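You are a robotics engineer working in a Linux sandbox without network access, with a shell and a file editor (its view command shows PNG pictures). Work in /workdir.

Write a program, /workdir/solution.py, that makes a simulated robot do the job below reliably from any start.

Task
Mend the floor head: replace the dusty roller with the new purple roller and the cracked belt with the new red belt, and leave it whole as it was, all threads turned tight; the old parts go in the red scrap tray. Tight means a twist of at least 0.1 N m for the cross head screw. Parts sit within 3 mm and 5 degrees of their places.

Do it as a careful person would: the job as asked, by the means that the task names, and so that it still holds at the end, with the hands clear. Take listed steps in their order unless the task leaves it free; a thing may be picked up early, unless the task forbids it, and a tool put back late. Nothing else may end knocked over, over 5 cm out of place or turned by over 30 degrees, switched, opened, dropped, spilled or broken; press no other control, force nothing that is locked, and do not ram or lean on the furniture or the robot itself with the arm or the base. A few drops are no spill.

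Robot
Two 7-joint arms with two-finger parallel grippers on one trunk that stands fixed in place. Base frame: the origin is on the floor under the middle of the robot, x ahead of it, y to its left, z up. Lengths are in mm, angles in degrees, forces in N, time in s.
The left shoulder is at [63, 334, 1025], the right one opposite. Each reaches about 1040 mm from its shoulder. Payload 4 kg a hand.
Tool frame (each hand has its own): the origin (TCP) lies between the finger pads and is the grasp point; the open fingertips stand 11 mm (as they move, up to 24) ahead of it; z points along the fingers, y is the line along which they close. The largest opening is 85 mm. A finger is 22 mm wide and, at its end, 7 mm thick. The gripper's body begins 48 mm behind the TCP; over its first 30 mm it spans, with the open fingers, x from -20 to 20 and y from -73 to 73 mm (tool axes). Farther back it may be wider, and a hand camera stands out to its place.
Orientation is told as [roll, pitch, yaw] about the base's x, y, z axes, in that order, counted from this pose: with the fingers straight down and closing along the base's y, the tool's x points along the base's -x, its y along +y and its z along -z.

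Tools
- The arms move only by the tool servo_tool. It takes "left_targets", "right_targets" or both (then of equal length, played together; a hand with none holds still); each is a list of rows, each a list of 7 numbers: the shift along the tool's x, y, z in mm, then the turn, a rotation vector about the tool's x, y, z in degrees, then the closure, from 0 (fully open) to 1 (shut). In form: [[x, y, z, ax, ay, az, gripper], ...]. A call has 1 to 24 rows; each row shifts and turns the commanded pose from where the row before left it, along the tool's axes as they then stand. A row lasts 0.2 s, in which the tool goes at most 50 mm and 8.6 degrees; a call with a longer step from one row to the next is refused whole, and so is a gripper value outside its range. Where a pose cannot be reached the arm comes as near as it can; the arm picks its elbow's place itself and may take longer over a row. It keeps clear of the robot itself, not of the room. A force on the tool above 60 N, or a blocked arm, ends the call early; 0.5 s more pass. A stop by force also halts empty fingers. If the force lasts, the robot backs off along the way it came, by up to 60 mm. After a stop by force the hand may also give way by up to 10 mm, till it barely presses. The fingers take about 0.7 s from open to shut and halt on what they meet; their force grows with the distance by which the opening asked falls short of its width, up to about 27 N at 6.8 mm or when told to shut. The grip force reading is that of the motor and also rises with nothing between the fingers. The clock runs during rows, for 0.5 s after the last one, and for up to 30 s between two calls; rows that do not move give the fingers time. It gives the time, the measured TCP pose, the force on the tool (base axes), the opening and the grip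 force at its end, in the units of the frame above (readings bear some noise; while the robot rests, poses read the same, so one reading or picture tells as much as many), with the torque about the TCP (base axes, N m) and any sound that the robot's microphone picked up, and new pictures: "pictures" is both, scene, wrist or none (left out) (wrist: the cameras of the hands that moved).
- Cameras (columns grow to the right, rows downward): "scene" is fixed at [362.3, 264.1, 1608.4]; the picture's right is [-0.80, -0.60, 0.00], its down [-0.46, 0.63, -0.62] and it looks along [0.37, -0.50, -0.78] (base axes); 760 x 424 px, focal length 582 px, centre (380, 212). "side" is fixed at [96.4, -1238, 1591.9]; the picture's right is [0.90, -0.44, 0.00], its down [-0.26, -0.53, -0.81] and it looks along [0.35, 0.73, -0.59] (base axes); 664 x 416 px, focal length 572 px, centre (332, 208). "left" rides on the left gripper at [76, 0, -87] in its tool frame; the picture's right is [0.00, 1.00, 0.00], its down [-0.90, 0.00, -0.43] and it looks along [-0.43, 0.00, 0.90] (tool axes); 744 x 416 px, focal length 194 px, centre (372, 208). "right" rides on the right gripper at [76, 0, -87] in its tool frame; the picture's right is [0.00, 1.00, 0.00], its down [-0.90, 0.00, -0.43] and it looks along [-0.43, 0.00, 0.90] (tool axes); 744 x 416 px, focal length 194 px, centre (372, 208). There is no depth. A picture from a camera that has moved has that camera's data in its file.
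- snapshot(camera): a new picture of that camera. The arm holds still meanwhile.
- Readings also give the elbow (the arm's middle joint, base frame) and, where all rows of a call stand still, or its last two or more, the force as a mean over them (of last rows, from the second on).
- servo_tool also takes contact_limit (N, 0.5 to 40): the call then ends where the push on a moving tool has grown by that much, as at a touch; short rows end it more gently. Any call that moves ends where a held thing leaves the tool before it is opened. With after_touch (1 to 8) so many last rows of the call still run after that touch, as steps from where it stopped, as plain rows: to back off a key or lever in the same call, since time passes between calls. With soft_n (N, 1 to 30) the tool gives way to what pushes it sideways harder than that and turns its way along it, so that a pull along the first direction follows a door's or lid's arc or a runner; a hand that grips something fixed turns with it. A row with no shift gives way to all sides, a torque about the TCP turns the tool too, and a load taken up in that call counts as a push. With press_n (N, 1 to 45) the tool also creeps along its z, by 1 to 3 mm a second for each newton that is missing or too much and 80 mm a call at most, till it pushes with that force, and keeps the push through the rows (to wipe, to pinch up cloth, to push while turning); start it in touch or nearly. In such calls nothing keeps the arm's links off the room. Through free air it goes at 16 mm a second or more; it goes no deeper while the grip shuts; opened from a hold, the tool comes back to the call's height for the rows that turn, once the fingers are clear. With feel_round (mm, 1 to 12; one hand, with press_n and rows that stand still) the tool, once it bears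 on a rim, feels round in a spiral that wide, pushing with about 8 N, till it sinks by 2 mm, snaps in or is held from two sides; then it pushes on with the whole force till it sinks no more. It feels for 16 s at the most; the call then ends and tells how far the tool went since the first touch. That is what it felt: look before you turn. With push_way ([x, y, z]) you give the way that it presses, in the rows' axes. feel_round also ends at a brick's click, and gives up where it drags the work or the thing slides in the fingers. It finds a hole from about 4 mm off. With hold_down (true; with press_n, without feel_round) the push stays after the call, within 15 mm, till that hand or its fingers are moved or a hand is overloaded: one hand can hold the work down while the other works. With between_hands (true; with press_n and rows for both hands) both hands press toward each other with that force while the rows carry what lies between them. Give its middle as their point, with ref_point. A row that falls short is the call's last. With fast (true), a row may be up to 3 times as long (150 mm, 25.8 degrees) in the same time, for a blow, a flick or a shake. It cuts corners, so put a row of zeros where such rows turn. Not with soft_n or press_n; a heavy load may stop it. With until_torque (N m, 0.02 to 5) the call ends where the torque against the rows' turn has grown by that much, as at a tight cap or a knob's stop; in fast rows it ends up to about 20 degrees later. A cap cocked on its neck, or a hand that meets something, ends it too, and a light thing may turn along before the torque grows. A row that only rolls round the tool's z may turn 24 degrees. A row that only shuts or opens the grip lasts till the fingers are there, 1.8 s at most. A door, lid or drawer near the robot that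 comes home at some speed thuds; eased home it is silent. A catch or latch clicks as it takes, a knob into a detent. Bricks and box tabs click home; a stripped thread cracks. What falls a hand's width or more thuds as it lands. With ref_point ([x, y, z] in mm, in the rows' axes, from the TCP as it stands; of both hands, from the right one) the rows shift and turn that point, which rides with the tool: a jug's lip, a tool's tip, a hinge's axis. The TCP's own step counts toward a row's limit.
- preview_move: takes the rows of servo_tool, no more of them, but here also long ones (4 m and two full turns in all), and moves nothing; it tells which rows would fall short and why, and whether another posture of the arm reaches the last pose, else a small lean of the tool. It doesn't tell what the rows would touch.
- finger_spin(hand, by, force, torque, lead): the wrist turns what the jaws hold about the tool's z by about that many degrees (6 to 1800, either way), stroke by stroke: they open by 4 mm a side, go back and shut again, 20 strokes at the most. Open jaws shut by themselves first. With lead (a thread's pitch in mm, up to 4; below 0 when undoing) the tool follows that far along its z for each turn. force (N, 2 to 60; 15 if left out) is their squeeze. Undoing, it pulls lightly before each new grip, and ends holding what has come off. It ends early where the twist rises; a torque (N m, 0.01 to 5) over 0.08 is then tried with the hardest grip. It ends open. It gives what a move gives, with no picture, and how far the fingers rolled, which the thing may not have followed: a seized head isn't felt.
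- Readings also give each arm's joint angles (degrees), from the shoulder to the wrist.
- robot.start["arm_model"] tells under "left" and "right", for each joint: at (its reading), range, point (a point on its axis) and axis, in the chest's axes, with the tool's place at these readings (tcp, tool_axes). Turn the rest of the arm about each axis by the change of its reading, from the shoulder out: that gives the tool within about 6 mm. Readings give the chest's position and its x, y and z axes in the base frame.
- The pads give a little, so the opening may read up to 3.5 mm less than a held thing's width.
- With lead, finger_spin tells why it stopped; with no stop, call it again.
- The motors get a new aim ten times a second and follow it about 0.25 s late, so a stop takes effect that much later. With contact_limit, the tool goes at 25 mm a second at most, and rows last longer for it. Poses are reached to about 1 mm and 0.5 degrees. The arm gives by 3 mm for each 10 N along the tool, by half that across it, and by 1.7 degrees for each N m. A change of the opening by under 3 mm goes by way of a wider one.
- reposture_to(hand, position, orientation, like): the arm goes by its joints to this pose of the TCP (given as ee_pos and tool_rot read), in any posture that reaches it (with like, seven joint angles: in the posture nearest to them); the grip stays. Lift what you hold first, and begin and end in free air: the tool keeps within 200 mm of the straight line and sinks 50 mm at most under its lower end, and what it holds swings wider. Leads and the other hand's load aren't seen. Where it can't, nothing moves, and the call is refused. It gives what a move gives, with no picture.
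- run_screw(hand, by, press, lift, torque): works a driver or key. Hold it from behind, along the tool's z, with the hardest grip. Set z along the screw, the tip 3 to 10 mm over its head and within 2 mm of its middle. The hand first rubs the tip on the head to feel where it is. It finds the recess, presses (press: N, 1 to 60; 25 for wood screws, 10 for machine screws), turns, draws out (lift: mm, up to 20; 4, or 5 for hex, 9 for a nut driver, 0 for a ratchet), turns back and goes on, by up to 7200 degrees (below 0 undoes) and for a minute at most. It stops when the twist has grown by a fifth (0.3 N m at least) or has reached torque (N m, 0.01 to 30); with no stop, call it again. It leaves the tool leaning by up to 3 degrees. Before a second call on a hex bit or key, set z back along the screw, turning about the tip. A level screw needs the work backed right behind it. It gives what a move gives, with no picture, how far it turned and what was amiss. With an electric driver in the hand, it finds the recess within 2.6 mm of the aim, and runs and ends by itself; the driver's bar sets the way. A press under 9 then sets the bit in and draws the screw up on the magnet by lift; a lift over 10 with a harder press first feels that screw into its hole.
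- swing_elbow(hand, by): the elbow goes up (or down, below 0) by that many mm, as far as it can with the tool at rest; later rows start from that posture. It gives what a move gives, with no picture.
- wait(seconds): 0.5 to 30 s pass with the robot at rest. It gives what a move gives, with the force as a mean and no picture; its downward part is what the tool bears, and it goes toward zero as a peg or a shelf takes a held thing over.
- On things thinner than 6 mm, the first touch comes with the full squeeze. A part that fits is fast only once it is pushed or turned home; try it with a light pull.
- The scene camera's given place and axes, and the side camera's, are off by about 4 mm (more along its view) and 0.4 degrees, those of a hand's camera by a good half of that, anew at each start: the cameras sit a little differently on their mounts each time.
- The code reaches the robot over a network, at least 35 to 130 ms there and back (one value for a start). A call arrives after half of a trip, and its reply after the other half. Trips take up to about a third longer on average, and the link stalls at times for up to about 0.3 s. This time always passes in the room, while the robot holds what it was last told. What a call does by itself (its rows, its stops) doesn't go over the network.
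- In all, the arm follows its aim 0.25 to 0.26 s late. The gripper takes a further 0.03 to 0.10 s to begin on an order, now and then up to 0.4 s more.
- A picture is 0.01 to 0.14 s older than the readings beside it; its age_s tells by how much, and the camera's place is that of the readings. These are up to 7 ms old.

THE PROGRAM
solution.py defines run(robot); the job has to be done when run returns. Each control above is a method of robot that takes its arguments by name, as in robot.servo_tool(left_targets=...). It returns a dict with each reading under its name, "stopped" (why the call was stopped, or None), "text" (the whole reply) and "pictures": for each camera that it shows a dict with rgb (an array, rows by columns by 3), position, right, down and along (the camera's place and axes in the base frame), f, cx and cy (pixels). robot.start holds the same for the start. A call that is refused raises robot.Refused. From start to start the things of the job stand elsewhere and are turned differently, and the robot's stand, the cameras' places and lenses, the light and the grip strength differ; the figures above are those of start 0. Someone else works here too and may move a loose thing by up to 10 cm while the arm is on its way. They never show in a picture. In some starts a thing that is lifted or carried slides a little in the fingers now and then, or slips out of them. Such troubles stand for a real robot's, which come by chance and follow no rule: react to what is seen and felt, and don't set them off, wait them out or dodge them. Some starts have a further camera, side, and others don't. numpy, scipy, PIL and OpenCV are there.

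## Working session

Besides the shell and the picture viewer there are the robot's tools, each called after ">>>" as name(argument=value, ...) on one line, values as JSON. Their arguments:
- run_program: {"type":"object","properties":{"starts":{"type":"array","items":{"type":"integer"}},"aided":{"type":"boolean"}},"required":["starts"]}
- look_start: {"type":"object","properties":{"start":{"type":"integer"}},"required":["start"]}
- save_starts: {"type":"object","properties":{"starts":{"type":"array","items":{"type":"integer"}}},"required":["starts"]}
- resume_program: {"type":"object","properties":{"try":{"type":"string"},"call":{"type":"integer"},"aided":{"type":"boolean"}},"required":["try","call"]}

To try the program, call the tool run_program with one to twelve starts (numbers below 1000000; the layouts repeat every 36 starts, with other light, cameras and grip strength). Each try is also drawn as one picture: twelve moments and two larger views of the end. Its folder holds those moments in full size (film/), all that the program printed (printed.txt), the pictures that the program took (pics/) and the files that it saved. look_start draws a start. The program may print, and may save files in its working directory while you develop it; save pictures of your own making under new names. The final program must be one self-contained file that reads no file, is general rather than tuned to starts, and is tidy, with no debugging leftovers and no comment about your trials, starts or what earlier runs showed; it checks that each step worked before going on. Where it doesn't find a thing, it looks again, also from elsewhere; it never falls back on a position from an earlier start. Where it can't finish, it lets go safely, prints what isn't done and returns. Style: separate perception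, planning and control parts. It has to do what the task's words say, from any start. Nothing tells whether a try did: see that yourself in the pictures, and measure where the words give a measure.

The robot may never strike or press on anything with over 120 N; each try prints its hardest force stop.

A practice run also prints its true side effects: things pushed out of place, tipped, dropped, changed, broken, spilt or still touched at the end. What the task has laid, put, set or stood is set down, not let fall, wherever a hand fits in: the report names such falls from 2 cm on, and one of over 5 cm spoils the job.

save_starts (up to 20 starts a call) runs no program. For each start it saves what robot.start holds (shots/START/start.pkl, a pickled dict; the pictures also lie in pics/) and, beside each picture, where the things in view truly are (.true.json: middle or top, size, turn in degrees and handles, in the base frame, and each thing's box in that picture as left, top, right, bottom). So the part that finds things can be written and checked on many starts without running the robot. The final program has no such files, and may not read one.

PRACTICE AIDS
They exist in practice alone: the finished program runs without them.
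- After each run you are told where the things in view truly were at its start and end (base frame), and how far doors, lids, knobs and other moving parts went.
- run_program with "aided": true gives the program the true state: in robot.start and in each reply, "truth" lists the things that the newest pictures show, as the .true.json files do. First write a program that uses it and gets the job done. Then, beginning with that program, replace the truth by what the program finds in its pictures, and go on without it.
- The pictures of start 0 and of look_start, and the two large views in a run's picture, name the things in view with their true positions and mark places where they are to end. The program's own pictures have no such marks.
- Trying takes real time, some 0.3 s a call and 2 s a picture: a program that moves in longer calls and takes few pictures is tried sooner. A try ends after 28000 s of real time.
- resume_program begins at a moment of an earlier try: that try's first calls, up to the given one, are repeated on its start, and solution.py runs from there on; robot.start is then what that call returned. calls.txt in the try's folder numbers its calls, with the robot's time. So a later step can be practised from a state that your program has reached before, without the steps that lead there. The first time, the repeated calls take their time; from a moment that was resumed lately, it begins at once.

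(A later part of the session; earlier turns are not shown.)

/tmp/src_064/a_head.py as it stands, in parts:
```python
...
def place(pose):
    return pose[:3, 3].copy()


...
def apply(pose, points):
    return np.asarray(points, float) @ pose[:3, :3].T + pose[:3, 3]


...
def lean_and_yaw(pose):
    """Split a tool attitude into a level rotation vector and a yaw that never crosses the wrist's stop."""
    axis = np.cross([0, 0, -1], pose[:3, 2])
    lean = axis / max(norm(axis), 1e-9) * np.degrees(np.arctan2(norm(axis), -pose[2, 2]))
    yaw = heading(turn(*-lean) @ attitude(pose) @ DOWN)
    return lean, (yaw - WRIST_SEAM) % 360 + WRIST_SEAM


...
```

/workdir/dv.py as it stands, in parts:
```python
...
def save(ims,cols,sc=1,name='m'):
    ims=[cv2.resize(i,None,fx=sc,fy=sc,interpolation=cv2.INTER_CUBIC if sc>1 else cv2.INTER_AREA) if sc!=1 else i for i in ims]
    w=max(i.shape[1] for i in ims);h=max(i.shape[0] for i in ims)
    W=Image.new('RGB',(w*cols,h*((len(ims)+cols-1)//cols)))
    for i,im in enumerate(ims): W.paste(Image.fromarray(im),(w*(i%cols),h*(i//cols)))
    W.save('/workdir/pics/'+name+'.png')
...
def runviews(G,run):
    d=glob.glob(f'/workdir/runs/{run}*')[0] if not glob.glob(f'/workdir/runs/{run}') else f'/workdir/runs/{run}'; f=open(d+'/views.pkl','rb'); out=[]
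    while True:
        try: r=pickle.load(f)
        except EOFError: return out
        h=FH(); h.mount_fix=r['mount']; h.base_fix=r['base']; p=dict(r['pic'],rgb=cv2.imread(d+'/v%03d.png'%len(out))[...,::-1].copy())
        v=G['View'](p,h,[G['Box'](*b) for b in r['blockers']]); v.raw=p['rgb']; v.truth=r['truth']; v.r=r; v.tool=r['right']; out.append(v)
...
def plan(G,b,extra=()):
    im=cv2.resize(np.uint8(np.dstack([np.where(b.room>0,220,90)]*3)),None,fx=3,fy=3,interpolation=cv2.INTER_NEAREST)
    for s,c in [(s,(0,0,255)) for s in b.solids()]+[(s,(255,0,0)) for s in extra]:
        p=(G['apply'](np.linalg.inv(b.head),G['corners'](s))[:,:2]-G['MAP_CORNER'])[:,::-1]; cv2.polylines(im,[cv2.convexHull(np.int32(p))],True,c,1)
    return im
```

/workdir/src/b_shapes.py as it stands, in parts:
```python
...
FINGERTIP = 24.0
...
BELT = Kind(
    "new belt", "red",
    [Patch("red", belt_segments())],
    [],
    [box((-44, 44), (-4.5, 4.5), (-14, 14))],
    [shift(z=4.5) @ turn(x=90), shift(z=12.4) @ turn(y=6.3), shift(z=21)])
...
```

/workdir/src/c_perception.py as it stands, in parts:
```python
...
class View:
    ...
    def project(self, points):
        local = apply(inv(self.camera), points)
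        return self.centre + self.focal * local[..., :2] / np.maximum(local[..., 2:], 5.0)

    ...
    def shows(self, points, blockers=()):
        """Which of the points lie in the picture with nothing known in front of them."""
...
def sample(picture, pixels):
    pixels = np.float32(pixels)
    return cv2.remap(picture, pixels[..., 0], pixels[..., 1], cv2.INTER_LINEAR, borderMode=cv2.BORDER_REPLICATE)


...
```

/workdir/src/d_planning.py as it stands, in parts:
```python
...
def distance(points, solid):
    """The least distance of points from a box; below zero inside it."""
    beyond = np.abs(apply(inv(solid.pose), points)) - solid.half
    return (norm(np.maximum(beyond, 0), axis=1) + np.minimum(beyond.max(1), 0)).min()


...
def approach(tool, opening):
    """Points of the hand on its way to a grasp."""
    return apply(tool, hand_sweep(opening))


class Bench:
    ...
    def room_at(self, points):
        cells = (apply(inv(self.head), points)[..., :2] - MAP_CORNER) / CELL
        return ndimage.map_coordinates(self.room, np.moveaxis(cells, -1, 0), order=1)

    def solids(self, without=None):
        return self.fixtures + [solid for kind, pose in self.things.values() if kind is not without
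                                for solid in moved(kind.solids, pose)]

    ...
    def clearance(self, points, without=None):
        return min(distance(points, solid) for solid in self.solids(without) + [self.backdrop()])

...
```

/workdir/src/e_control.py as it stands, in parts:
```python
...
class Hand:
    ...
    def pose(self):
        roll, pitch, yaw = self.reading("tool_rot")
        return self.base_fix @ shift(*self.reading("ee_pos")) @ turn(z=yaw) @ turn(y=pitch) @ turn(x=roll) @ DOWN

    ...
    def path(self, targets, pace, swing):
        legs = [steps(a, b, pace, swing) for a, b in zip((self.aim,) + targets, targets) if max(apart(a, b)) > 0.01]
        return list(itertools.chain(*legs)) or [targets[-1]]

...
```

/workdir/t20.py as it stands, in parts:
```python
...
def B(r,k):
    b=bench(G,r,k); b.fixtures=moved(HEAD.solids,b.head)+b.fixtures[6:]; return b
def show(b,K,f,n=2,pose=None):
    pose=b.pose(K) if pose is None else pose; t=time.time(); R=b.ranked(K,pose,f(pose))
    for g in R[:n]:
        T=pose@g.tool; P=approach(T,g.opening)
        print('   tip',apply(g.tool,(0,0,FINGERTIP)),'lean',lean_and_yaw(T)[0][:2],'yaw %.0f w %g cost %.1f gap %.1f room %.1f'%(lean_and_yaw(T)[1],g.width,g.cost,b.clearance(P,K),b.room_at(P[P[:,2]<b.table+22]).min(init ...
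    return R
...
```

View /tmp/a.png

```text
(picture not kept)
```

```bash
cd /workdir && cat src/d_planning.py
```

```text
# ======================================================================================
# Planning
# ======================================================================================

# tool is the tool's pose in the thing's frame; cost ranks grasps that are equally clear.
# cant is the angle by which the pads meet the thing askew, and by which they then set it straight.
Grasp = namedtuple("Grasp", "tool opening width cost cant", defaults=[0])

SHOULDERS = {"left": np.array([60.0, 330.0, 1025.0]), "right": np.array([60.0, -330.0, 1025.0])}
WRIST = np.array([0.0, 0.0, -309.5])
ARM_LENGTH = 728.0
CELL = 3.0
MAP_CORNER = np.array([-190.0, -420.0])
MAP_CELLS = (145, 300)
CLUTTER_HEIGHT = 22.0
PLATE_HOLD = 29.5
ROLLER_HOLD = 9.0
BELT_HOLD = (10, -9.5)
BELT_WORKSPACE = box((-68, 68), (101, 145), (-60, 0))


def overreach(side, tool):
    return max(norm(apply(tool, WRIST) - SHOULDERS[side]) - ARM_LENGTH, 0.0)


def eased(side, tool):
    """A tool pose, leant towards the shoulder if the arm is too short for it."""
    axis = np.cross(SHOULDERS[side] - apply(tool, WRIST), tool[:3, 2])
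    angle = 1.1 * np.degrees(overreach(side, tool) / norm(WRIST))
    return shift(*place(tool)) @ turn(*axis * angle / norm(axis)) @ attitude(tool)


def skin(boxes, spacing=14.0):
    """Points all over the faces of boxes."""
    points = []
    for solid in boxes:
        axes = [np.linspace(-1, 1, 2 + int(2 * half / spacing)) for half in solid.half]
        grid = np.stack(np.meshgrid(*axes), -1).reshape(-1, 3)
        points.append(apply(solid.pose, grid[np.abs(grid).max(1) == 1] * solid.half))
    return np.concatenate(points)


def distance(points, solid):
    """The least distance of points from a box; below zero inside it."""
    beyond = np.abs(apply(inv(solid.pose), points)) - solid.half
    return (norm(np.maximum(beyond, 0), axis=1) + np.minimum(beyond.max(1), 0)).min()


@functools.cache
def hand_sweep(opening):
    return np.concatenate([skin(hand_boxes(opening)) - (0, 0, back) for back in (0, 30, 60)])


def approach(tool, opening):
    """Points of the hand on its way to a grasp."""
    return apply(tool, hand_sweep(opening))


class Bench:
    """What is known of the work place: the head, the things about it and the bare table."""

    def __init__(self, head):
        self.head = head
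        self.table = head[2, 3] - HEAD_HEIGHT
        self.fixtures = moved(HEAD.solids, head)
        self.things = {}
        self.fallen = set()
        self.failed_grasps = []
        self.room = np.full(MAP_CELLS, 100.0)

    def note(self, kind, pose):
        self.things[kind.name] = kind, pose

    def forget(self, kind):
        del self.things[kind.name]
        self.fallen.discard(kind.name)

    def note_fall(self, kind, pose):
        self.note(kind, shift(z=self.table - pose[2, 3]) @ pose)
        self.fallen.add(kind.name)

    def pose(self, kind):
        return self.things.get(kind.name, (kind, None))[1]

    def map_table(self, views):
        """Note how far each cell of the table is from the nearest one that is not bare."""
        cells = np.moveaxis(np.indices(MAP_CELLS), 0, -1) * CELL + MAP_CORNER
        points = apply(self.head, np.dstack([cells, np.full(MAP_CELLS, -HEAD_HEIGHT)]))
        bare = bare_table(views, points, self.fixtures)
        bare[0] = False
        self.room = CELL * (ndimage.distance_transform_edt(bare) - ndimage.distance_transform_edt(~bare))

    def room_at(self, points):
        cells = (apply(inv(self.head), points)[..., :2] - MAP_CORNER) / CELL
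        return ndimage.map_coordinates(self.room, np.moveaxis(cells, -1, 0), order=1)

    def solids(self, without=None):
        return self.fixtures + [solid for kind, pose in self.things.values() if kind is not without
                                for solid in moved(kind.solids, pose)]

    def screens(self, kind):
        """What may hide a thing; a fallen one may lie in the open head."""
        if kind.name in self.fallen:
            return moved(OPEN_HEAD_WALLS, self.head)
        return self.solids(kind)

    def beside_head(self):
        """The things that lie where others are laid aside."""
        return [kind for kind, pose in self.things.values() if (inv(self.head) @ pose)[1, 3] > 150]

    def in_channel(self, roller):
        """Whether a roller lies so deep in the head that no fingers fit beside it."""
        x, y, z = apply(inv(self.head @ ROLLER_SEAT) @ roller, ROLLER_MIDDLE) - ROLLER_MIDDLE
        return abs(x) < 12 and abs(y) < 30 and z < 16

    def in_tray(self, kind):
        spine = corners(kind.solids[0]) * (kind.solids[0].half > 20)
        return np.all(np.abs(apply(inv(self.pose(TRAY)) @ self.pose(kind), spine)) < (125, 45, 35))

    def backdrop(self):
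        """The space behind the head and the new belt, where leaflets lean, is kept out of."""
        backs = [(inv(self.head) @ pose)[0, 3] + BELT.solids[0].half[0]
                 for kind, pose in self.things.values() if kind is BELT]
        frame = self.head @ shift(max([155.0, *backs]), 0, -HEAD_HEIGHT) @ turn(y=14)
        return box((0, 200), (-900, 900), (0, 330), frame)

    def clearance(self, points, without=None):
        return min(distance(points, solid) for solid in self.solids(without) + [self.backdrop()])

    def route(self, side, start, goal, body):
        """Poses that lead up, across and down to a goal, no higher than the things on the way call for."""
        points, routes = skin(body, 25), []
        for height, detour in itertools.product(range(60, 340, 20), (False, True)):
            stops = [shift(z=max(self.table + height - end[2, 3], 0)) @ end for end in (start, goal)]
            if detour:
                _, y, z = (place(stops[0]) + place(stops[1])) / 2
                stops[1:1] = [shift(self.head[0, 3] - 70, y, z) @ attitude(end) for end in stops]
            tools = stops[:1] + [tool for a, b in zip(stops, stops[1:]) for tool in steps(a, b, 20, 10)]
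            swept = np.concatenate([apply(tool, points) for tool in tools])
            gap = min(self.clearance(swept), swept[:, 2].min() - self.table - CLUTTER_HEIGHT, 12)
            gap -= 3 * max(overreach(side, tool) for tool in tools)
            routes.append((gap + 3 * min(gap - 5, 0) - height / 40 - detour / 4, stops + [goal]))
            if gap >= 12:
                break
        return max(routes, key=lambda route: route[0])[1]

    def vantage(self, point, body):
        """A clear pose of the right hand from which its camera looks down on a point."""
        points, (ahead, across, _) = skin(body, 25), point - SHOULDERS["right"]
        bearing = np.degrees(np.arctan2(across, ahead))
        for back, height in itertools.product(range(30, 300, 50), (230, 280, 330, 380)):
            tool = (shift(*point[:2], self.table + height) @ turn(z=bearing) @ shift(x=-back) @ turn(y=-back / 10)
                    @ turn(z=max(20 - bearing, 15)) @ DOWN @ shift(*-CAMERA_ON_HAND))
            if not overreach("right", tool) and self.clearance(apply(tool, points)) > 20:
                break
        return tool

    def allows(self, tool, opening):
        """Whether the right hand can be at a pose without overreaching or sinking into the table."""
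        lowest = min(corners(solid)[:, 2].min() for solid in moved(hand_boxes(opening), tool))
        return not overreach("right", tool) and tool[2, 2] < -0.2 and lowest > self.table - 10

    def ranked(self, kind, pose, grasps):
        """The grasps in reach of the right hand, the clearest and cheapest first."""
        def worth(grasp):
            tool = pose @ grasp.tool
            points = approach(tool, grasp.opening)
            gap = self.clearance(points, kind)
            room = self.room_at(points[points[:, 2] < self.table + CLUTTER_HEIGHT]).min(initial=4)
            repeats = sum(np.exp(-np.hypot(*apart(tool, failed @ turn(z=flip))) / 25)
                          for failed in self.failed_grasps for flip in (0, 180))
            freedom = min(gap, 8) / 2 + 2 * min(gap - 2, 0) + np.clip(min(room, 4 * room), -12, 4)
            return freedom - grasp.cost - 5 * repeats

        possible = (grasp for grasp in grasps if self.allows(pose @ grasp.tool, grasp.opening))
        return sorted(possible, key=worth, reverse=True)

    def meetings(self, tools, giver):
        """Those tool poses that keep a taking hand clear of the giving one and of the bench, the clearest first."""
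        def gap(tool):
            points = apply(tool, skin(hand_boxes(28)[8:]))
            return min(self.clearance(points), *(distance(points, solid) for solid in giver))

        return sorted((tool for tool in tools if gap(tool) > 5), key=gap, reverse=True)

    def parking(self, kind, grip):
        """Poses on the bare table beside the head where the right hand can leave a thing, the best first."""
        def footprint(solid):
            return skin([Box(solid.pose, solid.half * (np.abs(solid.pose[2, :3]) < 0.7))], 10)

        solids = self.solids(kind) + moved([BELT_WORKSPACE], self.head)
        taken = cKDTree(np.concatenate([footprint(solid) for solid in solids])[:, :2])
        x, y = np.mgrid[-170:131:10, 180:421:10].reshape(2, -1)
        spots, places = apply(self.head, np.c_[x, y, np.full(len(x), -HEAD_HEIGHT)]), []
        liking = -np.abs(x + 40) / 10 - y / 10
        for yaw in range(-180, 180, 180 if kind is ROLLER else 15):
            pose = turn(z=heading(self.head) + yaw) @ rest_for(kind, grip)
            points = spots[:, None] + footprint(moved(kind.solids, pose)[0])
            room = np.minimum(self.room_at(points), 145 - apply(inv(self.head), points)[..., 0]).min(1)
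            for i in np.flatnonzero(room > 3):
                gap = taken.query(points[i, :, :2], distance_upper_bound=60)[0].min()
                if gap > 14:
                    worth = min(room[i], 20) + min(gap, 50) - abs(yaw) / 15 + liking[i]
                    places.append((worth, shift(*spots[i]) @ pose))
        places.sort(key=lambda entry: -entry[0])
        hand, tried = apply(inv(grip), skin(hand_boxes(50))), []
        for _, pose in places:
            fresh = all(np.abs((pose - other) * [50, 50, 50, 1]).max() > 15 for other in tried)
            leaving, fetching = shift(20, 20, 100) @ pose @ inv(grip), shift(*apply(pose, (0, 0, 100))) @ DOWN
            if fresh and not overreach("right", leaving) and not overreach("right", fetching):
                tried.append(pose)
                if self.clearance(apply(pose, hand), kind) > 8 and self.allows(pose @ inv(grip), 50):
                    yield pose

    def tray_places(self, kind, grip, aside, now):
        """Poses of a held thing lengthwise in the tray, some way aside from its middle; the lesser turn first."""
        tray, rest = self.pose(TRAY), rest_for(kind, grip)
        spot = tray @ turn(z=0 if tray[0, 0] > 0 else 180) @ shift(0, aside, 4)
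        centred = shift(x=-(rest @ kind.solids[0].pose)[0, 3]) @ rest
        return sorted((spot @ turn(z=yaw) @ centred for yaw in (0, 180)), key=lambda pose: apart(pose, now)[1])

    def plate_would_bar_belt(self):
        """Whether the sole plate, once it is moved back, stands in the way of the best grasps of the new belt."""
        pose, plate = self.pose(BELT), moved(PLATE.solids, self.head @ PLATE_REST)[0]
        return any(distance(approach(pose @ grasp.tool, grasp.opening), plate) < 12
                   for grasp in self.ranked(BELT, pose, belt_grasps(pose))[:3])


def rest_for(kind, grip):
    """The way of lying that leaves the hand most upright, but for the cover: the one nearest to standing."""
    if kind is COVER:
        return next((rest for rest in COVER_TILTS if (rest @ inv(grip))[2, 2] < -0.22), COVER_TILTS[-1])
    return min(kind.rests, key=lambda rest: (rest @ inv(grip))[2, 2] + rest[2, 3] / 100)


def in_place(offset):
    """Whether a part that sits at an offset from its place is near enough."""
    gap, angle = apart(offset, np.eye(4))
    return gap < 2.4 and angle < 4


def canted(angle):
    """The move of the tool that leans it sideways about its fingertips."""
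    return shift(z=FINGERTIP - 4) @ turn(x=angle) @ shift(z=4 - FINGERTIP)


def belt_grasps(pose):
    """On the faces of a belt that stands. One that lies flat is taken across its loop, or by one run of it."""
    grasps = []
    for pitch, yaw in itertools.product((0, -5, 5, -10, 10, -20, 20, -30, 30), (180, 0)):
        fingers = (shift(z=11 * abs(np.sin(np.radians(pitch)))) @ turn(y=pitch) @ turn(z=yaw) @ DOWN
                   @ shift(z=-FINGERTIP))
        if abs(pose[2, 1]) < 0.7:
            upright = turn(x=0 if pose[2, 2] > 0 else 180)
            for (x, z), cant in itertools.product((BELT_HOLD, (-15, -9), (-22, 5), (0, 2), (20, 0)), (0, -12, 12)):
                cost = abs(pitch) / 10 + abs(cant) / 8 + 3 * (yaw == 0 or (x, z) != BELT_HOLD)
                grasps.append(Grasp(upright @ shift(x, 0, z) @ fingers @ canted(cant), 20, BELT_WIDTH, cost, cant))
            continue
        level = turn(x=-90 * np.sign(pose[2, 1]))
        for (x, width, play), cant in itertools.product(((-28, 31, 11), (36, 19, 11), (42, 18, 7)), (0, -9, 9)):
            tool = level @ shift(x, 0, abs(cant) / 5 - 7) @ fingers @ canted(cant)
            cost = abs(pitch) / 12 + abs(cant) * width / 150 + (play < 10)
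            grasps.append(Grasp(tool, width + play, width, cost, cant))
        for x, side, lean in itertools.product((-19, -5, 10, 24), (-1, 1), (-11, -8, -4, 0, 10, 20)):
            run = level @ shift(x, side * (11.2 - 0.105 * x), -7) @ turn(z=-6 * side)
            cant = lean * side * (1 if yaw == 0 else -1)
            opening, cost = 10 - x / 10 + abs(lean) / 10, 1.3 + x / 15 + abs(pitch) / 12 + abs(lean) / 8
            grasps.append(Grasp(run @ fingers @ canted(cant), opening, BELT_THICKNESS, cost, cant))
    return grasps


def fit_for_pulleys(grip):
    """Whether a belt is held so that the fingers pass between the pulleys."""
    x, _, z = apply(inv(grip), (0, 0, FINGERTIP))
    return grip[2, 2] < -0.92 and abs(x - BELT_HOLD[0]) < 5 and -14 < z < 0


def belt_end_holds(end):
    """Tool poses on the faces of the belt's small end (1) or big end (-1), slanted to leave its upper run free."""
    return [shift(35 if end > 0 else -30) @ turn(y=130 * end) @ turn(z=yaw) @ DOWN @ shift(z=-FINGERTIP)
            for yaw in (0, 180)]


def unrolled(pose):
    """A roller's pose without its roll, and how far its square end blocks are from level."""
    roll = np.degrees(np.arctan2(-pose[2, 0], pose[2, 2]))
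    return pose @ turn(y=-roll), (roll + 45) % 90 - 45


def roller_grasps(pose):
    """Best round the roller's middle, leaning with its end blocks as far as the table allows."""
    level, roll = unrolled(pose)
    square = np.clip(roll, -17, 17)
    leans = square, -17, -8, 0, 8, 17
    return [Grasp(inv(pose) @ level @ shift(y=ROLLER_HOLD + y) @ turn(y=lean) @ turn(x=pitch) @ turn(z=yaw) @ DOWN
                  @ shift(z=-18.5), 50, ROLLER_WIDTH, abs(lean - square) / 2 + abs(pitch) / 2 + abs(y) / 4 + yaw / 90)
            for y, lean, pitch, yaw in itertools.product((0, -45, 45), leans, (0, -25, 25), (90, 270))]


def fit_for_slots(grip):
    """Whether a roller is held square, near its middle and with its end blocks level."""
    return abs(unrolled(DOWN @ grip)[1]) < 10 and abs(grip[2, 1]) < 0.25 and abs(inv(grip)[1, 3] - ROLLER_HOLD) < 30


def plate_grasps(_):
    """Across the handle, so deep that the fingertips feel the plate."""
    return [Grasp(shift(z=PLATE_HOLD - 2) @ turn(z=90) @ DOWN @ canted(cant), 32, 16, cant, cant)
            for cant in (0, 1.5, 3)]


def cover_grasps(pose):
    """Across the handle. A cover that has fallen over is taken by the handle's ends, or else by an end wall."""
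    if pose[2, 2] > 0.8:
        return [Grasp(shift(z=27.5) @ turn(z=yaw) @ DOWN @ canted(cant), 28, 12, cost + abs(cant), cant)
                for yaw, cost in ((180, 0), (0, 6)) for cant in (0, -12, 12)]

    def fingers(slant):
        return turn(x=slant) @ turn(z=-90 * np.sign(slant)) @ DOWN @ shift(z=-FINGERTIP)

    return ([Grasp(shift(z=16.8) @ fingers(slant) @ shift(z=7), 52, 38, abs(slant) / 20)
             for slant in (-75, -65, -55, 55, 65, 75)]
            + [Grasp(shift(x, -13, -28) @ fingers(slant) @ shift(z=4), 18, 2.5, 10 + abs(slant) / 15)
               for x in (-66.5, 66.5) for slant in (90, 120, 145, -145)])


def driver_grasps(_):
    return [Grasp(turn(y=-55) @ DOWN @ shift(z=-6), 70, 42, 0)]
```

```bash
cd /workdir && cat > /tmp/t1.py <<'E'
import sys; sys.path.insert(0,'/workdir')
from t20 import *
ims=[]
for r in ('067_start97','056_start61'):
    b=B(r,8); print(r, place(b.pose(BELT)), place(b.head)); R=show(b,BELT,belt_grasps,8)
    print('other'); 
    for want in (-28,-19,36,42):
        g=next(g for g in R if abs(apply(g.tool,(0,0,FINGERTIP))[0]-want)<2); T=b.pose(BELT)@g.tool; P=approach(T,g.opening)
        print('  ',want,[i for i,x in enumerate(R) if x is g],lean_and_yaw(T),g.cant,'cost %.1f gap %.1f room %.1f'%(g.cost,b.clearance(P,BELT),b.room_at(P[P[:,2]<b.table+22]).min(initial=4)), [round(distance(P,s),1) for s in b.solids(BELT)])
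    ims.append(plan(G,b)[:330,150:560])
save(ims,2,1.8,'m')
E
python /tmp/t1.py; awk '/STEP 8 /{f=1} f' runs/056_start61/log.txt | grep -v "VIEW\| l 3 \| r 0 s" | cut -c1-130 | sed -n 5,14p; grep -n -A22 "^def hand_boxes" src/b_shapes.py; grep -n -A10 "^HEAD = " src/b_shapes.py
```

```text
067_start97 [ 594. -332.  725.] [ 686. -269.  779.]
   tip [10. -5.  9.] lean [ -6. -13.] yaw 108 w 3.1 cost 4.1 gap 4.0 room -0.3 1026 13.3s
   tip [10. -5.  9.] lean [ -6. -13.] yaw 288 w 3.1 cost 4.1 gap 4.0 room -0.3 1026 13.3s
   tip [10. -6.  9.] lean [ -2. -11.] yaw 108 w 3.1 cost 3.6 gap 2.6 room -0.7 1026 13.3s
   tip [10. -6.  9.] lean [ -2. -11.] yaw 288 w 3.1 cost 3.6 gap 2.6 room -0.7 1026 13.3s
   tip [-19.  -3.  12.] lean [-12. -25.] yaw 111 w 3.1 cost 4.2 gap 15.3 room -1.4 1026 13.4s
   tip [-19.  -3.  12.] lean [-12. -25.] yaw 291 w 3.1 cost 4.2 gap 15.3 room -1.4 1026 13.4s
   tip [10. -5.  9.] lean [ -3. -22.] yaw 109 w 3.1 cost 5.3 gap 7.3 room -1.2 1026 13.4s
   tip [10. -5.  9.] lean [ -3. -22.] yaw 289 w 3.1 cost 5.3 gap 7.3 room -1.2 1026 13.4s
other
   -28 [224] (array([-27., -15.,  -0.]), np.float64(103.55867161648476)) 9 cost 4.4 gap -6.1 room -12.9 [np.float64(-6.1), np.float64(58.7), np.float64(127.1), np.float64(127.1), np.float64(-3.1), np.float64(132.3), np.float64(132.4), np.float64(145.0), np.float64(133.8), np.float64(131.0), np.float64(131.1), np.float64(141.5), np.float64(136.0), np.float64(132.4), np.float64(145.0), np.float64(133.8), np.float64(131.0), np.float64(131.1), np.float64(141.5), np.float64(136.0), np.float64(204.1), np.float64(194.7), np.float64(231.1), np.float64(256.8), np.float64(53.6), np.float64(141.8), np.float64(134.2), np.float64(161.0), np.float64(223.8), np.float64(248.3), np.float64(5.9)]
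   -19 [4] (array([-12., -25.,  -0.]), np.float64(110.70429879797729)) 20 cost 4.2 gap 15.3 room -1.4 [np.float64(21.5), np.float64(103.3), np.float64(157.5), np.float64(157.9), np.float64(15.3), np.float64(158.5), np.float64(159.6), np.float64(170.6), np.float64(158.5), np.float64(170.6), np.float64(170.6), np.float64(180.3), np.float64(175.6), np.float64(159.6), np.float64(170.6), np.float64(158.5), np.float64(170.6), np.float64(170.6), np.float64(180.3), np.float64(175.6), np.float64(219.0), np.float64(159.9), np.float64(235.4), np.float64(262.1), np.float64(84.3), np.float64(172.3), np.float64(180.2), np.float64(209.5), np.float64(187.0), np.float64(198.1), np.float64(34.8)]
   36 [296] (array([29.,  6.,  0.]), np.float64(101.14310807338042)) 0 cost 2.5 gap -9.3 room -20.3 [np.float64(-9.3), np.float64(186.6), np.float64(109.0), np.float64(130.5), np.float64(-6.9), np.float64(102.2), np.float64(102.2), np.float64(109.7), np.float64(109.4), np.float64(186.2), np.float64(186.4), np.float64(194.5), np.float64(186.5), np.float64(102.2), np.float64(109.7), np.float64(109.4), np.float64(186.2), np.float64(186.4), np.float64(194.5), np.float64(186.5), np.float64(118.2), np.float64(26.3), np.float64(125.8), np.float64(147.9), np.float64(14.8), np.float64(124.9), np.float64(292.6), np.float64(312.7), np.float64(32.7), np.float64(56.9), np.float64(-1.7)]
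   42 [204] (array([31., -3.,  0.]), np.float64(98.72695861806456)) 9 cost 4.6 gap -4.5 room -18.1 [np.float64(-4.5), np.float64(194.3), np.float64(126.9), np.float64(146.8), np.float64(-0.7), np.float64(120.3), np.float64(120.3), np.float64(127.8), np.float64(125.5), np.float64(196.7), np.float64(197.8), np.float64(205.0), np.float64(196.8), np.float64(120.3), np.float64(127.8), np.float64(125.5), np.float64(196.7), np.float64(197.8), np.float64(205.0), np.float64(196.8), np.float64(130.3), np.float64(23.2), np.float64(144.6), np.float64(164.5), np.float64(31.8), np.float64(142.6), np.float64(300.3), np.float64(320.0), np.float64(27.7), np.float64(49.4), np.float64(5.8)]
056_start61 [ 592. -332.  725.] [ 684. -269.  780.]
   tip [10. -6.  9.] lean [  8. -12.] yaw 107 w 3.1 cost 3.6 gap 3.2 room 0.2 1026 9.8s
   tip [10. -6.  9.] lean [  8. -12.] yaw 287 w 3.1 cost 3.6 gap 3.2 room 0.2 1026 9.8s
   tip [10. -7.  9.] lean [  3. -14.] yaw 107 w 3.1 cost 3.2 gap 3.4 room -0.1 1026 9.8s
   tip [10. -7.  9.] lean [  3. -14.] yaw 287 w 3.1 cost 3.2 gap 3.4 room -0.1 1026 9.8s
   tip [10. -3.  9.] lean [-12. -29.] yaw 110 w 3.1 cost 6.1 gap 8.6 room 0.1 1026 9.8s
   tip [10. -3.  9.] lean [-12. -29.] yaw 290 w 3.1 cost 6.1 gap 8.6 room 0.1 1026 9.8s
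   tip [10. -6.  9.] lean [ -2. -15.] yaw 107 w 3.1 cost 3.6 gap 4.1 room -0.2 1026 9.8s
   tip [10. -6.  9.] lean [ -2. -15.] yaw 287 w 3.1 cost 3.6 gap 4.1 room -0.2 1026 9.8s
other
   -28 [234] (array([-27., -19.,  -0.]), np.float64(102.44378177911578)) 9 cost 4.4 gap -3.5 room -11.9 [np.float64(-3.5), np.float64(62.7), np.float64(132.5), np.float64(132.5), np.float64(-1.6), np.float64(135.6), np.float64(136.0), np.float64(148.1), np.float64(135.7), np.float64(137.1), np.float64(137.1), np.float64(147.4), np.float64(141.3), np.float64(205.2), np.float64(195.3), np.float64(239.7), np.float64(258.0), np.float64(60.7), np.float64(149.9), np.float64(124.6), np.float64(153.9), np.float64(224.0), np.float64(247.9), np.float64(9.5)]
   -19 [40] (array([  3., -14.,   0.]), np.float64(107.1781681589706)) 10 cost 1.3 gap 9.0 room -3.0 [np.float64(9.0), np.float64(119.5), np.float64(138.0), np.float64(140.7), np.float64(10.6), np.float64(138.8), np.float64(138.8), np.float64(147.8), np.float64(145.2), np.float64(163.3), np.float64(163.3), np.float64(171.7), np.float64(169.2), np.float64(193.4), np.float64(118.8), np.float64(204.5), np.float64(226.0), np.float64(66.0), np.float64(152.7), np.float64(196.9), np.float64(223.0), np.float64(141.7), np.float64(159.5), np.float64(22.2)]
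   36 [326] (array([22., -9.,  0.]), np.float64(100.27669833121607)) 9 cost 2.8 gap -7.4 room -13.8 [np.float64(-7.4), np.float64(186.7), np.float64(126.7), np.float64(142.4), np.float64(-4.1), np.float64(122.6), np.float64(122.6), np.float64(131.1), np.float64(127.2), np.float64(189.5), np.float64(189.5), np.float64(198.3), np.float64(190.4), np.float64(141.9), np.float64(45.2), np.float64(157.2), np.float64(179.3), np.float64(38.0), np.float64(143.4), np.float64(281.7), np.float64(301.4), np.float64(52.8), np.float64(74.7), np.float64(1.3)]
   42 [250] (array([31., -7.,  0.]), np.float64(99.83087582728167)) 9 cost 4.6 gap -4.6 room -8.3 [np.float64(-4.6), np.float64(194.3), np.float64(132.3), np.float64(150.0), np.float64(0.4), np.float64(126.2), np.float64(126.2), np.float64(134.8), np.float64(130.8), np.float64(197.4), np.float64(199.5), np.float64(205.8), np.float64(197.5), np.float64(136.4), np.float64(21.7), np.float64(150.0), np.float64(170.2), np.float64(39.9), np.float64(150.4), np.float64(289.2), np.float64(308.7), np.float64(27.6), np.float64(49.7), np.float64(6.7)]
SPOT new belt [ 591.7 -332.2  725.5] [ 77.  -63.7 -59.4] | T [593, -332, 724] 73.0 90
285 r 1  639,-358.6,865.2   -0.9,-2.7,20.3 F -0.8,0,0 M 0.01,0.04,-0.02 w 13.0  J 16,47,37,76,-30,63,-135
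286 r 15  554.8,-321.4,812.7   -13.8,0.4,107.4 F 1.2,-0.4,-0.3 M -0.02,-0.01,0.02 w 13.0  J 2,35,6,109,-19,23,-53
288 r 7 c 559.3,-319.7,783   -13.8,0.4,107.4 F 0.1,0.7,-0.5 M -0.02,-0.01,0 w 13.0  J 1,38,4,109,-20,19,-52
289 r 5 c 564.5,-319,767.7   -13.8,0.4,107.4 F -0.4,0.3,0.1 M 0.02,-0.05,-0.02 w 13.0  J 1,41,3,109,-21,17,-51
290 r 7 c 570.9,-317.3,746.2   -13.8,0.3,107.4 F 0.2,-0.9,0.9 M 0.01,0.03,-0.03 w 13.0 row 7: touch J 0,44,2,108,-21,15,-51
291 r 1  570.8,-317.3,747.4   -13.8,0.4,107.4 F -0.9,-0.2,0.1 M 0.02,-0.01,0 w 13.0  J 0,44,2,108,-21,15,-51
292 r 2  570,-317.6,747.1   -13.7,0.3,107.2 F -1.6,-0.6,0.4 M 0,0.06,-0.09 w 2.7  J 0,44,2,108,-21,15,-51
293 r 14 c 570.5,-317.8,792.1   -13.8,0.4,107.4 F 0.4,0.3,-0.2 M -0.03,0,0.02 w 2.7  J 2,38,5,107,-20,22,-52
295 r 19  684,-131.9,920.9   -0.2,0,-179.5 F 0,0.3,-0.1 M -0.01,0.01,0.02 w 2.7  J 16,54,-2,42,1,82,-17
38:def hand_boxes(opening):
39-    """The hand in its tool frame; the fingers come first."""
40-    half, back = opening / 2, 13 * (opening / FULL_OPENING) ** 3
41-    knuckle = np.array([half + 20, -16 - back])
42-    link = np.array([62, -65]) - knuckle
43-    boxes = []
44-    for side in (turn(), turn(z=180)):
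45-        boxes += [box((-11, 11), (half, half + 7), (18 - back, FINGERTIP - back), side),
46-                  box((-11, 11), (half, half + 13), (-12 - back, 18 - back), side),
47-                  box((-19, 19), (half, half + 23), (-50, -12 - back), side),
48-                  box((-15, 15), (0, norm(link)), (-22, 4),
49-                      side @ shift(0, *knuckle) @ turn(x=np.degrees(np.arctan2(link[1], link[0]))))]
50-    return boxes + [box((-18, 18), (-45, 45), (-90, -54)), box((-37, 37), (-45, 45), (-90, -65)),
51-                    box((-45, 45), (-45, 45), (-330, -90)),
52-                    box((-62, -40), (-18, 18), (-120, -85)), box((45, 100), (-25, 25), (-125, -85)),
53-                    box((35, 80), (-45, 45), (-175, -125))]
54-
55-
56-def belt_segments():
57-    """The belt round its two pulleys: the small one is at +x, and y runs along their axes."""
58-    sections = []
59-    for middle, radius, angles in ((-28.3, 15.7, np.linspace(84, 276, 9)), (35.3, 9.0, np.linspace(-84, 84, 6))):
60-        sections += [[[middle + r * np.cos(angle), y, r * np.sin(angle)]
108:HEAD = Kind(
109-    "floor head", "yellow",
110-    [Patch("yellowish", [apply(COVER_SEAT, corners(solid))
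111-                         for solid in (box((-67.7, 67.7), (-20.3, 18.1), (-42.4, 2.5)), COVER_HANDLE)]),
112-     Patch("red", [apply(PLATE_SEAT, part) for part in PLATE.shape[0].parts])],
113-    [box((-69, 69), (-101, 104), (-50, 1)), box((-9, 9), (90, 113), (0, 8)), box((-69, 69), (95, 104), (0, 5)),
114-     *moved(PLATE.screens, PLATE_SEAT)],
115-    [box((-68, 68), (-100, 101), (-60, 0)), box((-56, 50), (101, 126), (-60, -6)),
116-     box((68, 98), (-53, 53), (-40, -5)), box((68, 140), (-20, 20), (-45, -5)),
117-     box((-77, 122), (-111, 150), (-75, -51)), *WHEELS],
118-    [shift(z=HEAD_HEIGHT)])
```

View /workdir/pics/m.png

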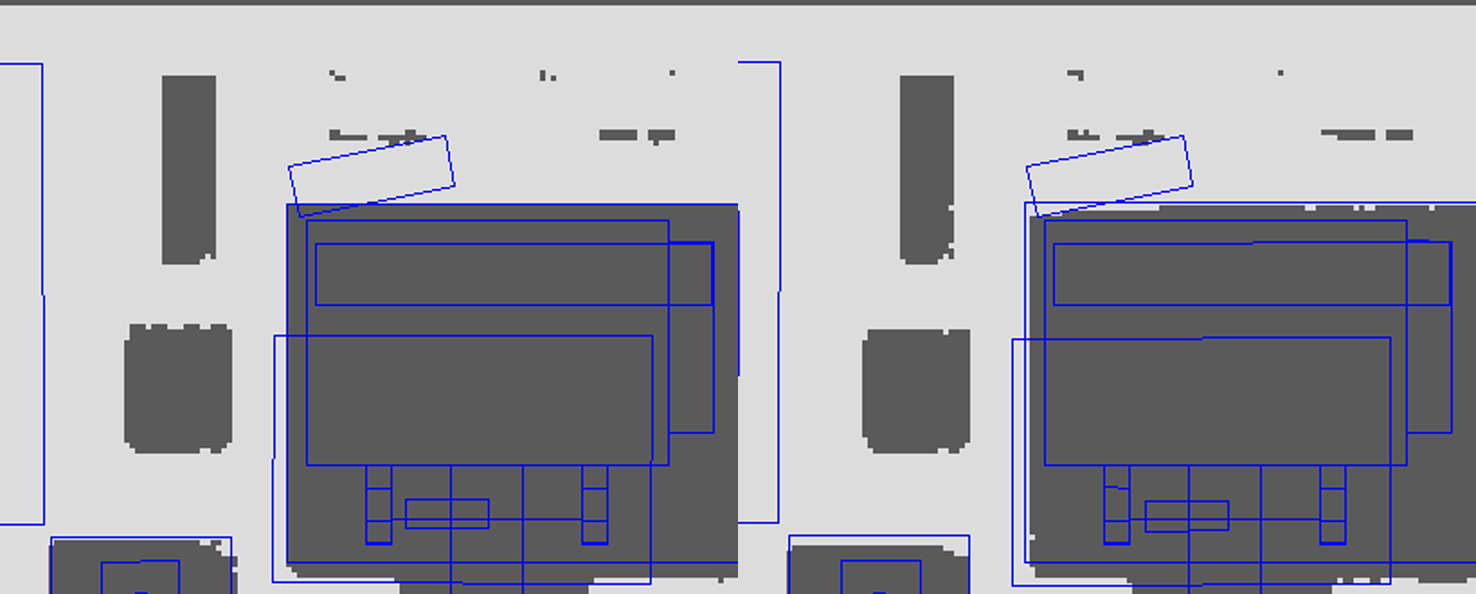

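```bash
cd /workdir && cat > /tmp/t2.py <<'E'
import sys; sys.path.insert(0,'/workdir')
from t20 import *
r='067_start97'; b=B(r,1); V=[v for v in runviews(G,r)[:8]]
x,y=np.mgrid[-180:-60:.5,-130:10:.5]; P=apply(b.head,np.dstack([x,y,0*x-60])); ims=[]
for v in V:
    rgb=sample(v.rgb,v.project(P)); tint=np.ptp(rgb,axis=2); plain=(tint<.25*rgb.max(2))|(rgb[...,1]-rgb.min(2)<.25*tint)
    sh=v.shows(P.reshape(-1,3),b.fixtures).reshape(plain.shape)
    im=np.uint8(np.clip(rgb*(1 if rgb.max()>2 else 255),0,255)); e=plain^ndimage.binary_erosion(plain); im[e]=(0,255,255); im[~sh]//=3; ims.append(im)
save(ims,4,1.3)
E
python /tmp/t2.py; grep -n -A6 "^ROLLER = " src/b_shapes.py
```

```text
119:ROLLER = Kind(
120-    "new roller", "purple",
121-    [Patch("purple", [apply(turn(x=90), rounded(12, 12, 12, (-84.6, 84.6)))])],
122-    [],
123-    [box((-17, 17), (-97, 123), (-17, 17))],
124-    [shift(z=20) @ turn(z=90)])
125-BELT = Kind(
```

View /workdir/pics/m.png

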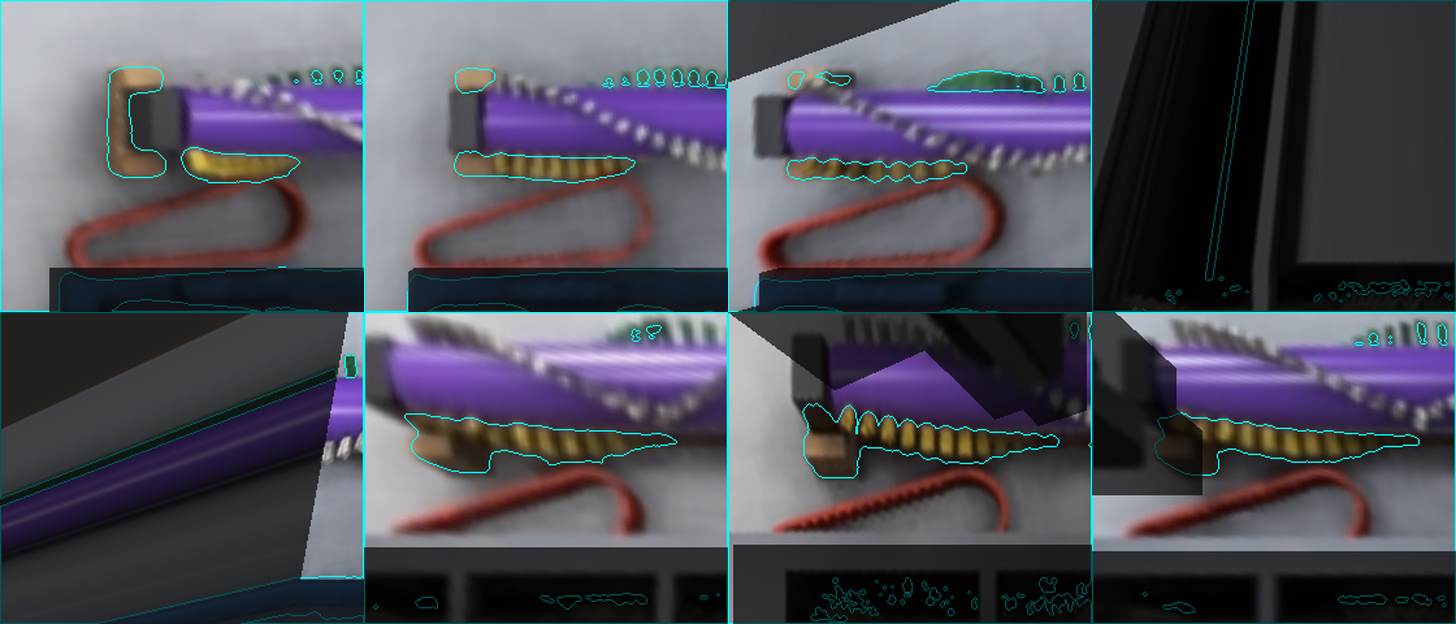

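```bash
cd /workdir && grep -B7 -A6 "SETBACK" runs/067_start80/log.txt | grep -v VIEW | cut -c1-190; awk '/STEP 12 /{f=1} f' runs/067_start80/log.txt | cut -c1-130 | sed -n 8,14p
```

```text
116 r 1  714.2,-272,808.3   0.2,-0.4,89.9 F 0.4,0.4,0.4 M -0.01,0.01,0.02 w 32.0  J 9,60,12,51,-11,69,-89
117 r 2  714.5,-272,808.6   0.2,-0.4,89.9 F 1.2,-0.1,0.5 M 0,0.05,0.01 w 15.9  J 9,60,12,51,-11,69,-89
118 r 5 c 714.2,-272,819.5   0.2,-0.4,89.9 F 0.4,-1.2,-0.8 M 0.02,-0.01,0 w 15.9  J 9,59,12,51,-11,70,-89
119 r 19 c 740.9,-290.5,820.9   0,-0.3,89.9 F -1.6,-1,0.9 M -0.01,-0.01,-0.03 w 15.9 row 11: touch J 6,63,12,41,-11,75,-88
120 r 24 c 741.1,-290.5,820.9   0,-0.3,89.9 F -0.3,0.5,-0.7 M -0.05,0,-0.02 w 15.9 row 2: touch J 6,63,12,41,-11,75,-88
121 r 1  740.3,-290.7,821.3   0,-0.3,89.9 F 0.2,-0.3,0.5 M 0.03,0,0 w 30.6  J 6,63,12,41,-11,75,-88
122 r 6  741.4,-292,866.6   0,-0.3,89.9 F 0.6,0.5,0 M -0.04,0,0.02 w 30.6  J 6,62,12,36,-11,82,-88
SETBACK the sole plate caught on something
123 r 0 s 741.4,-292,866.4   0,-0.3,89.9 F -0.6,0.6,-0.1 M 0.02,-0.03,0 w 30.6  J 6,62,12,36,-11,82,-88
124 r 12 c 741,-290.9,916.5   0,-0.3,89.9 F -0.1,-0.2,-0.3 M -0.01,0.01,0.01 w 30.6  J 6,60,12,30,-11,89,-89
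125 l 3  432.4,400,1051   -0.4,-0.2,90.1 F -0.5,0.3,0 M 0.02,0.02,0.04 w 85.2  J 5,9,19,95,-3,75,104
126 r 12  744.2,-215.9,875   -1.7,-7.8,23.1 F -0.4,0,0.9 M -0.01,0.01,-0.04 w 30.6  J 18,56,24,50,-22,69,-155
127 r 1  744.2,-215.9,875.2   -1.7,-7.8,23.1 F 0.3,-0.6,-0.2 M 0,0.04,0 w 85.2  J 18,56,24,50,-22,69,-155
129 r 5  786.6,-319,866.1   -0.5,-3,19.8 F 0,-0.3,-0.4 M -0.01,0,0.01 w 85.2  J 4,70,24,18,-23,89,-156
SPOT sole plate None | T 
131 r 12  785.4,-318.3,914.6   -0.9,-3.2,19.8 F -0.1,-0.4,0.5 M -0.02,0,-0.01 w 85.2 right hand out of reach, approached as far as the arm can: row 2 (row 2: joint 4 at its end (1 is at the 
SETBACK the right arm fell short of a pose
132 r 0 s 785.4,-318.3,914.7   -0.9,-3.2,19.8 F -0.7,0.5,-0.5 M 0,-0.01,0.02 w 85.2  J 1,73,29,2,-29,101,-160
133 r 12 c 782.1,-320.2,963.8   -1.9,-6.7,19.9 F 0.1,-0.2,-0.2 M -0.02,-0.02,-0.03 w 85.2  J 4,63,31,17,-29,94,-155
134 l 3  432.4,400,1051   -0.4,-0.2,90.1 F 0.7,-0.1,-0.3 M 0.01,-0.01,-0.01 w 85.2  J 5,9,19,95,-3,75,104
135 r 5  786.9,-320.7,867.7   -1.1,-2.8,19.9 F -0.5,-0.4,0.6 M 0.02,-0.01,-0.01 w 85.2  J 4,70,30,18,-28,90,-155
137 r 5  741.8,-214.8,873.9   -2.2,-7.8,23.3 F 0.5,1,0.1 M 0.03,0.03,-0.01 w 85.2  J 20,56,30,51,-27,69,-153
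489 r 6 c 823.5,-460.3,928.1   -0.3,-53.2,0.2 F 0.3,-0.2,-3.2 M 0.05,0.01,-0.01 w 41.9  J -31,49,-29,86,-58,-6,-97
490 r 16 pps 823.6,-459.9,891.3   -0.1,-53.3,0 F 0.8,-1,-2.5 M -0.08,-0.02,-0.02 w 41.9  J -35,55,-39,87,-49,-13,-99
491 r 16 pps 823.1,-459.9,872.6   0.1,-53.3,-0.1 F -2.8,-0.5,5.4 M -0.05,-0.39,0.02 w 41.9  J -37,58,-41,87,-46,-16,-100
sink [85.  55.5 18.7  0. ]
492 r 1  822.8,-459.8,871.6   0.8,-53.1,-0.7 F 0.3,-0.4,-0.1 M -0.02,0,0.01 w 72.5  J -37,58,-41,87,-46,-15,-100
493 r 8  767.7,-460.3,913.2   0.8,-53.1,-0.7 F 0.3,0.2,1 M -0.01,0,0 w 72.5  J -43,51,-46,97,-45,-17,-102
494 r 12  499.2,-479.4,1050.8   -0.4,-0.2,19.9 F 0.8,0,0.4 M 0.01,0,0.02 w 72.5  J 0,22,27,79,-10,80,-132
```

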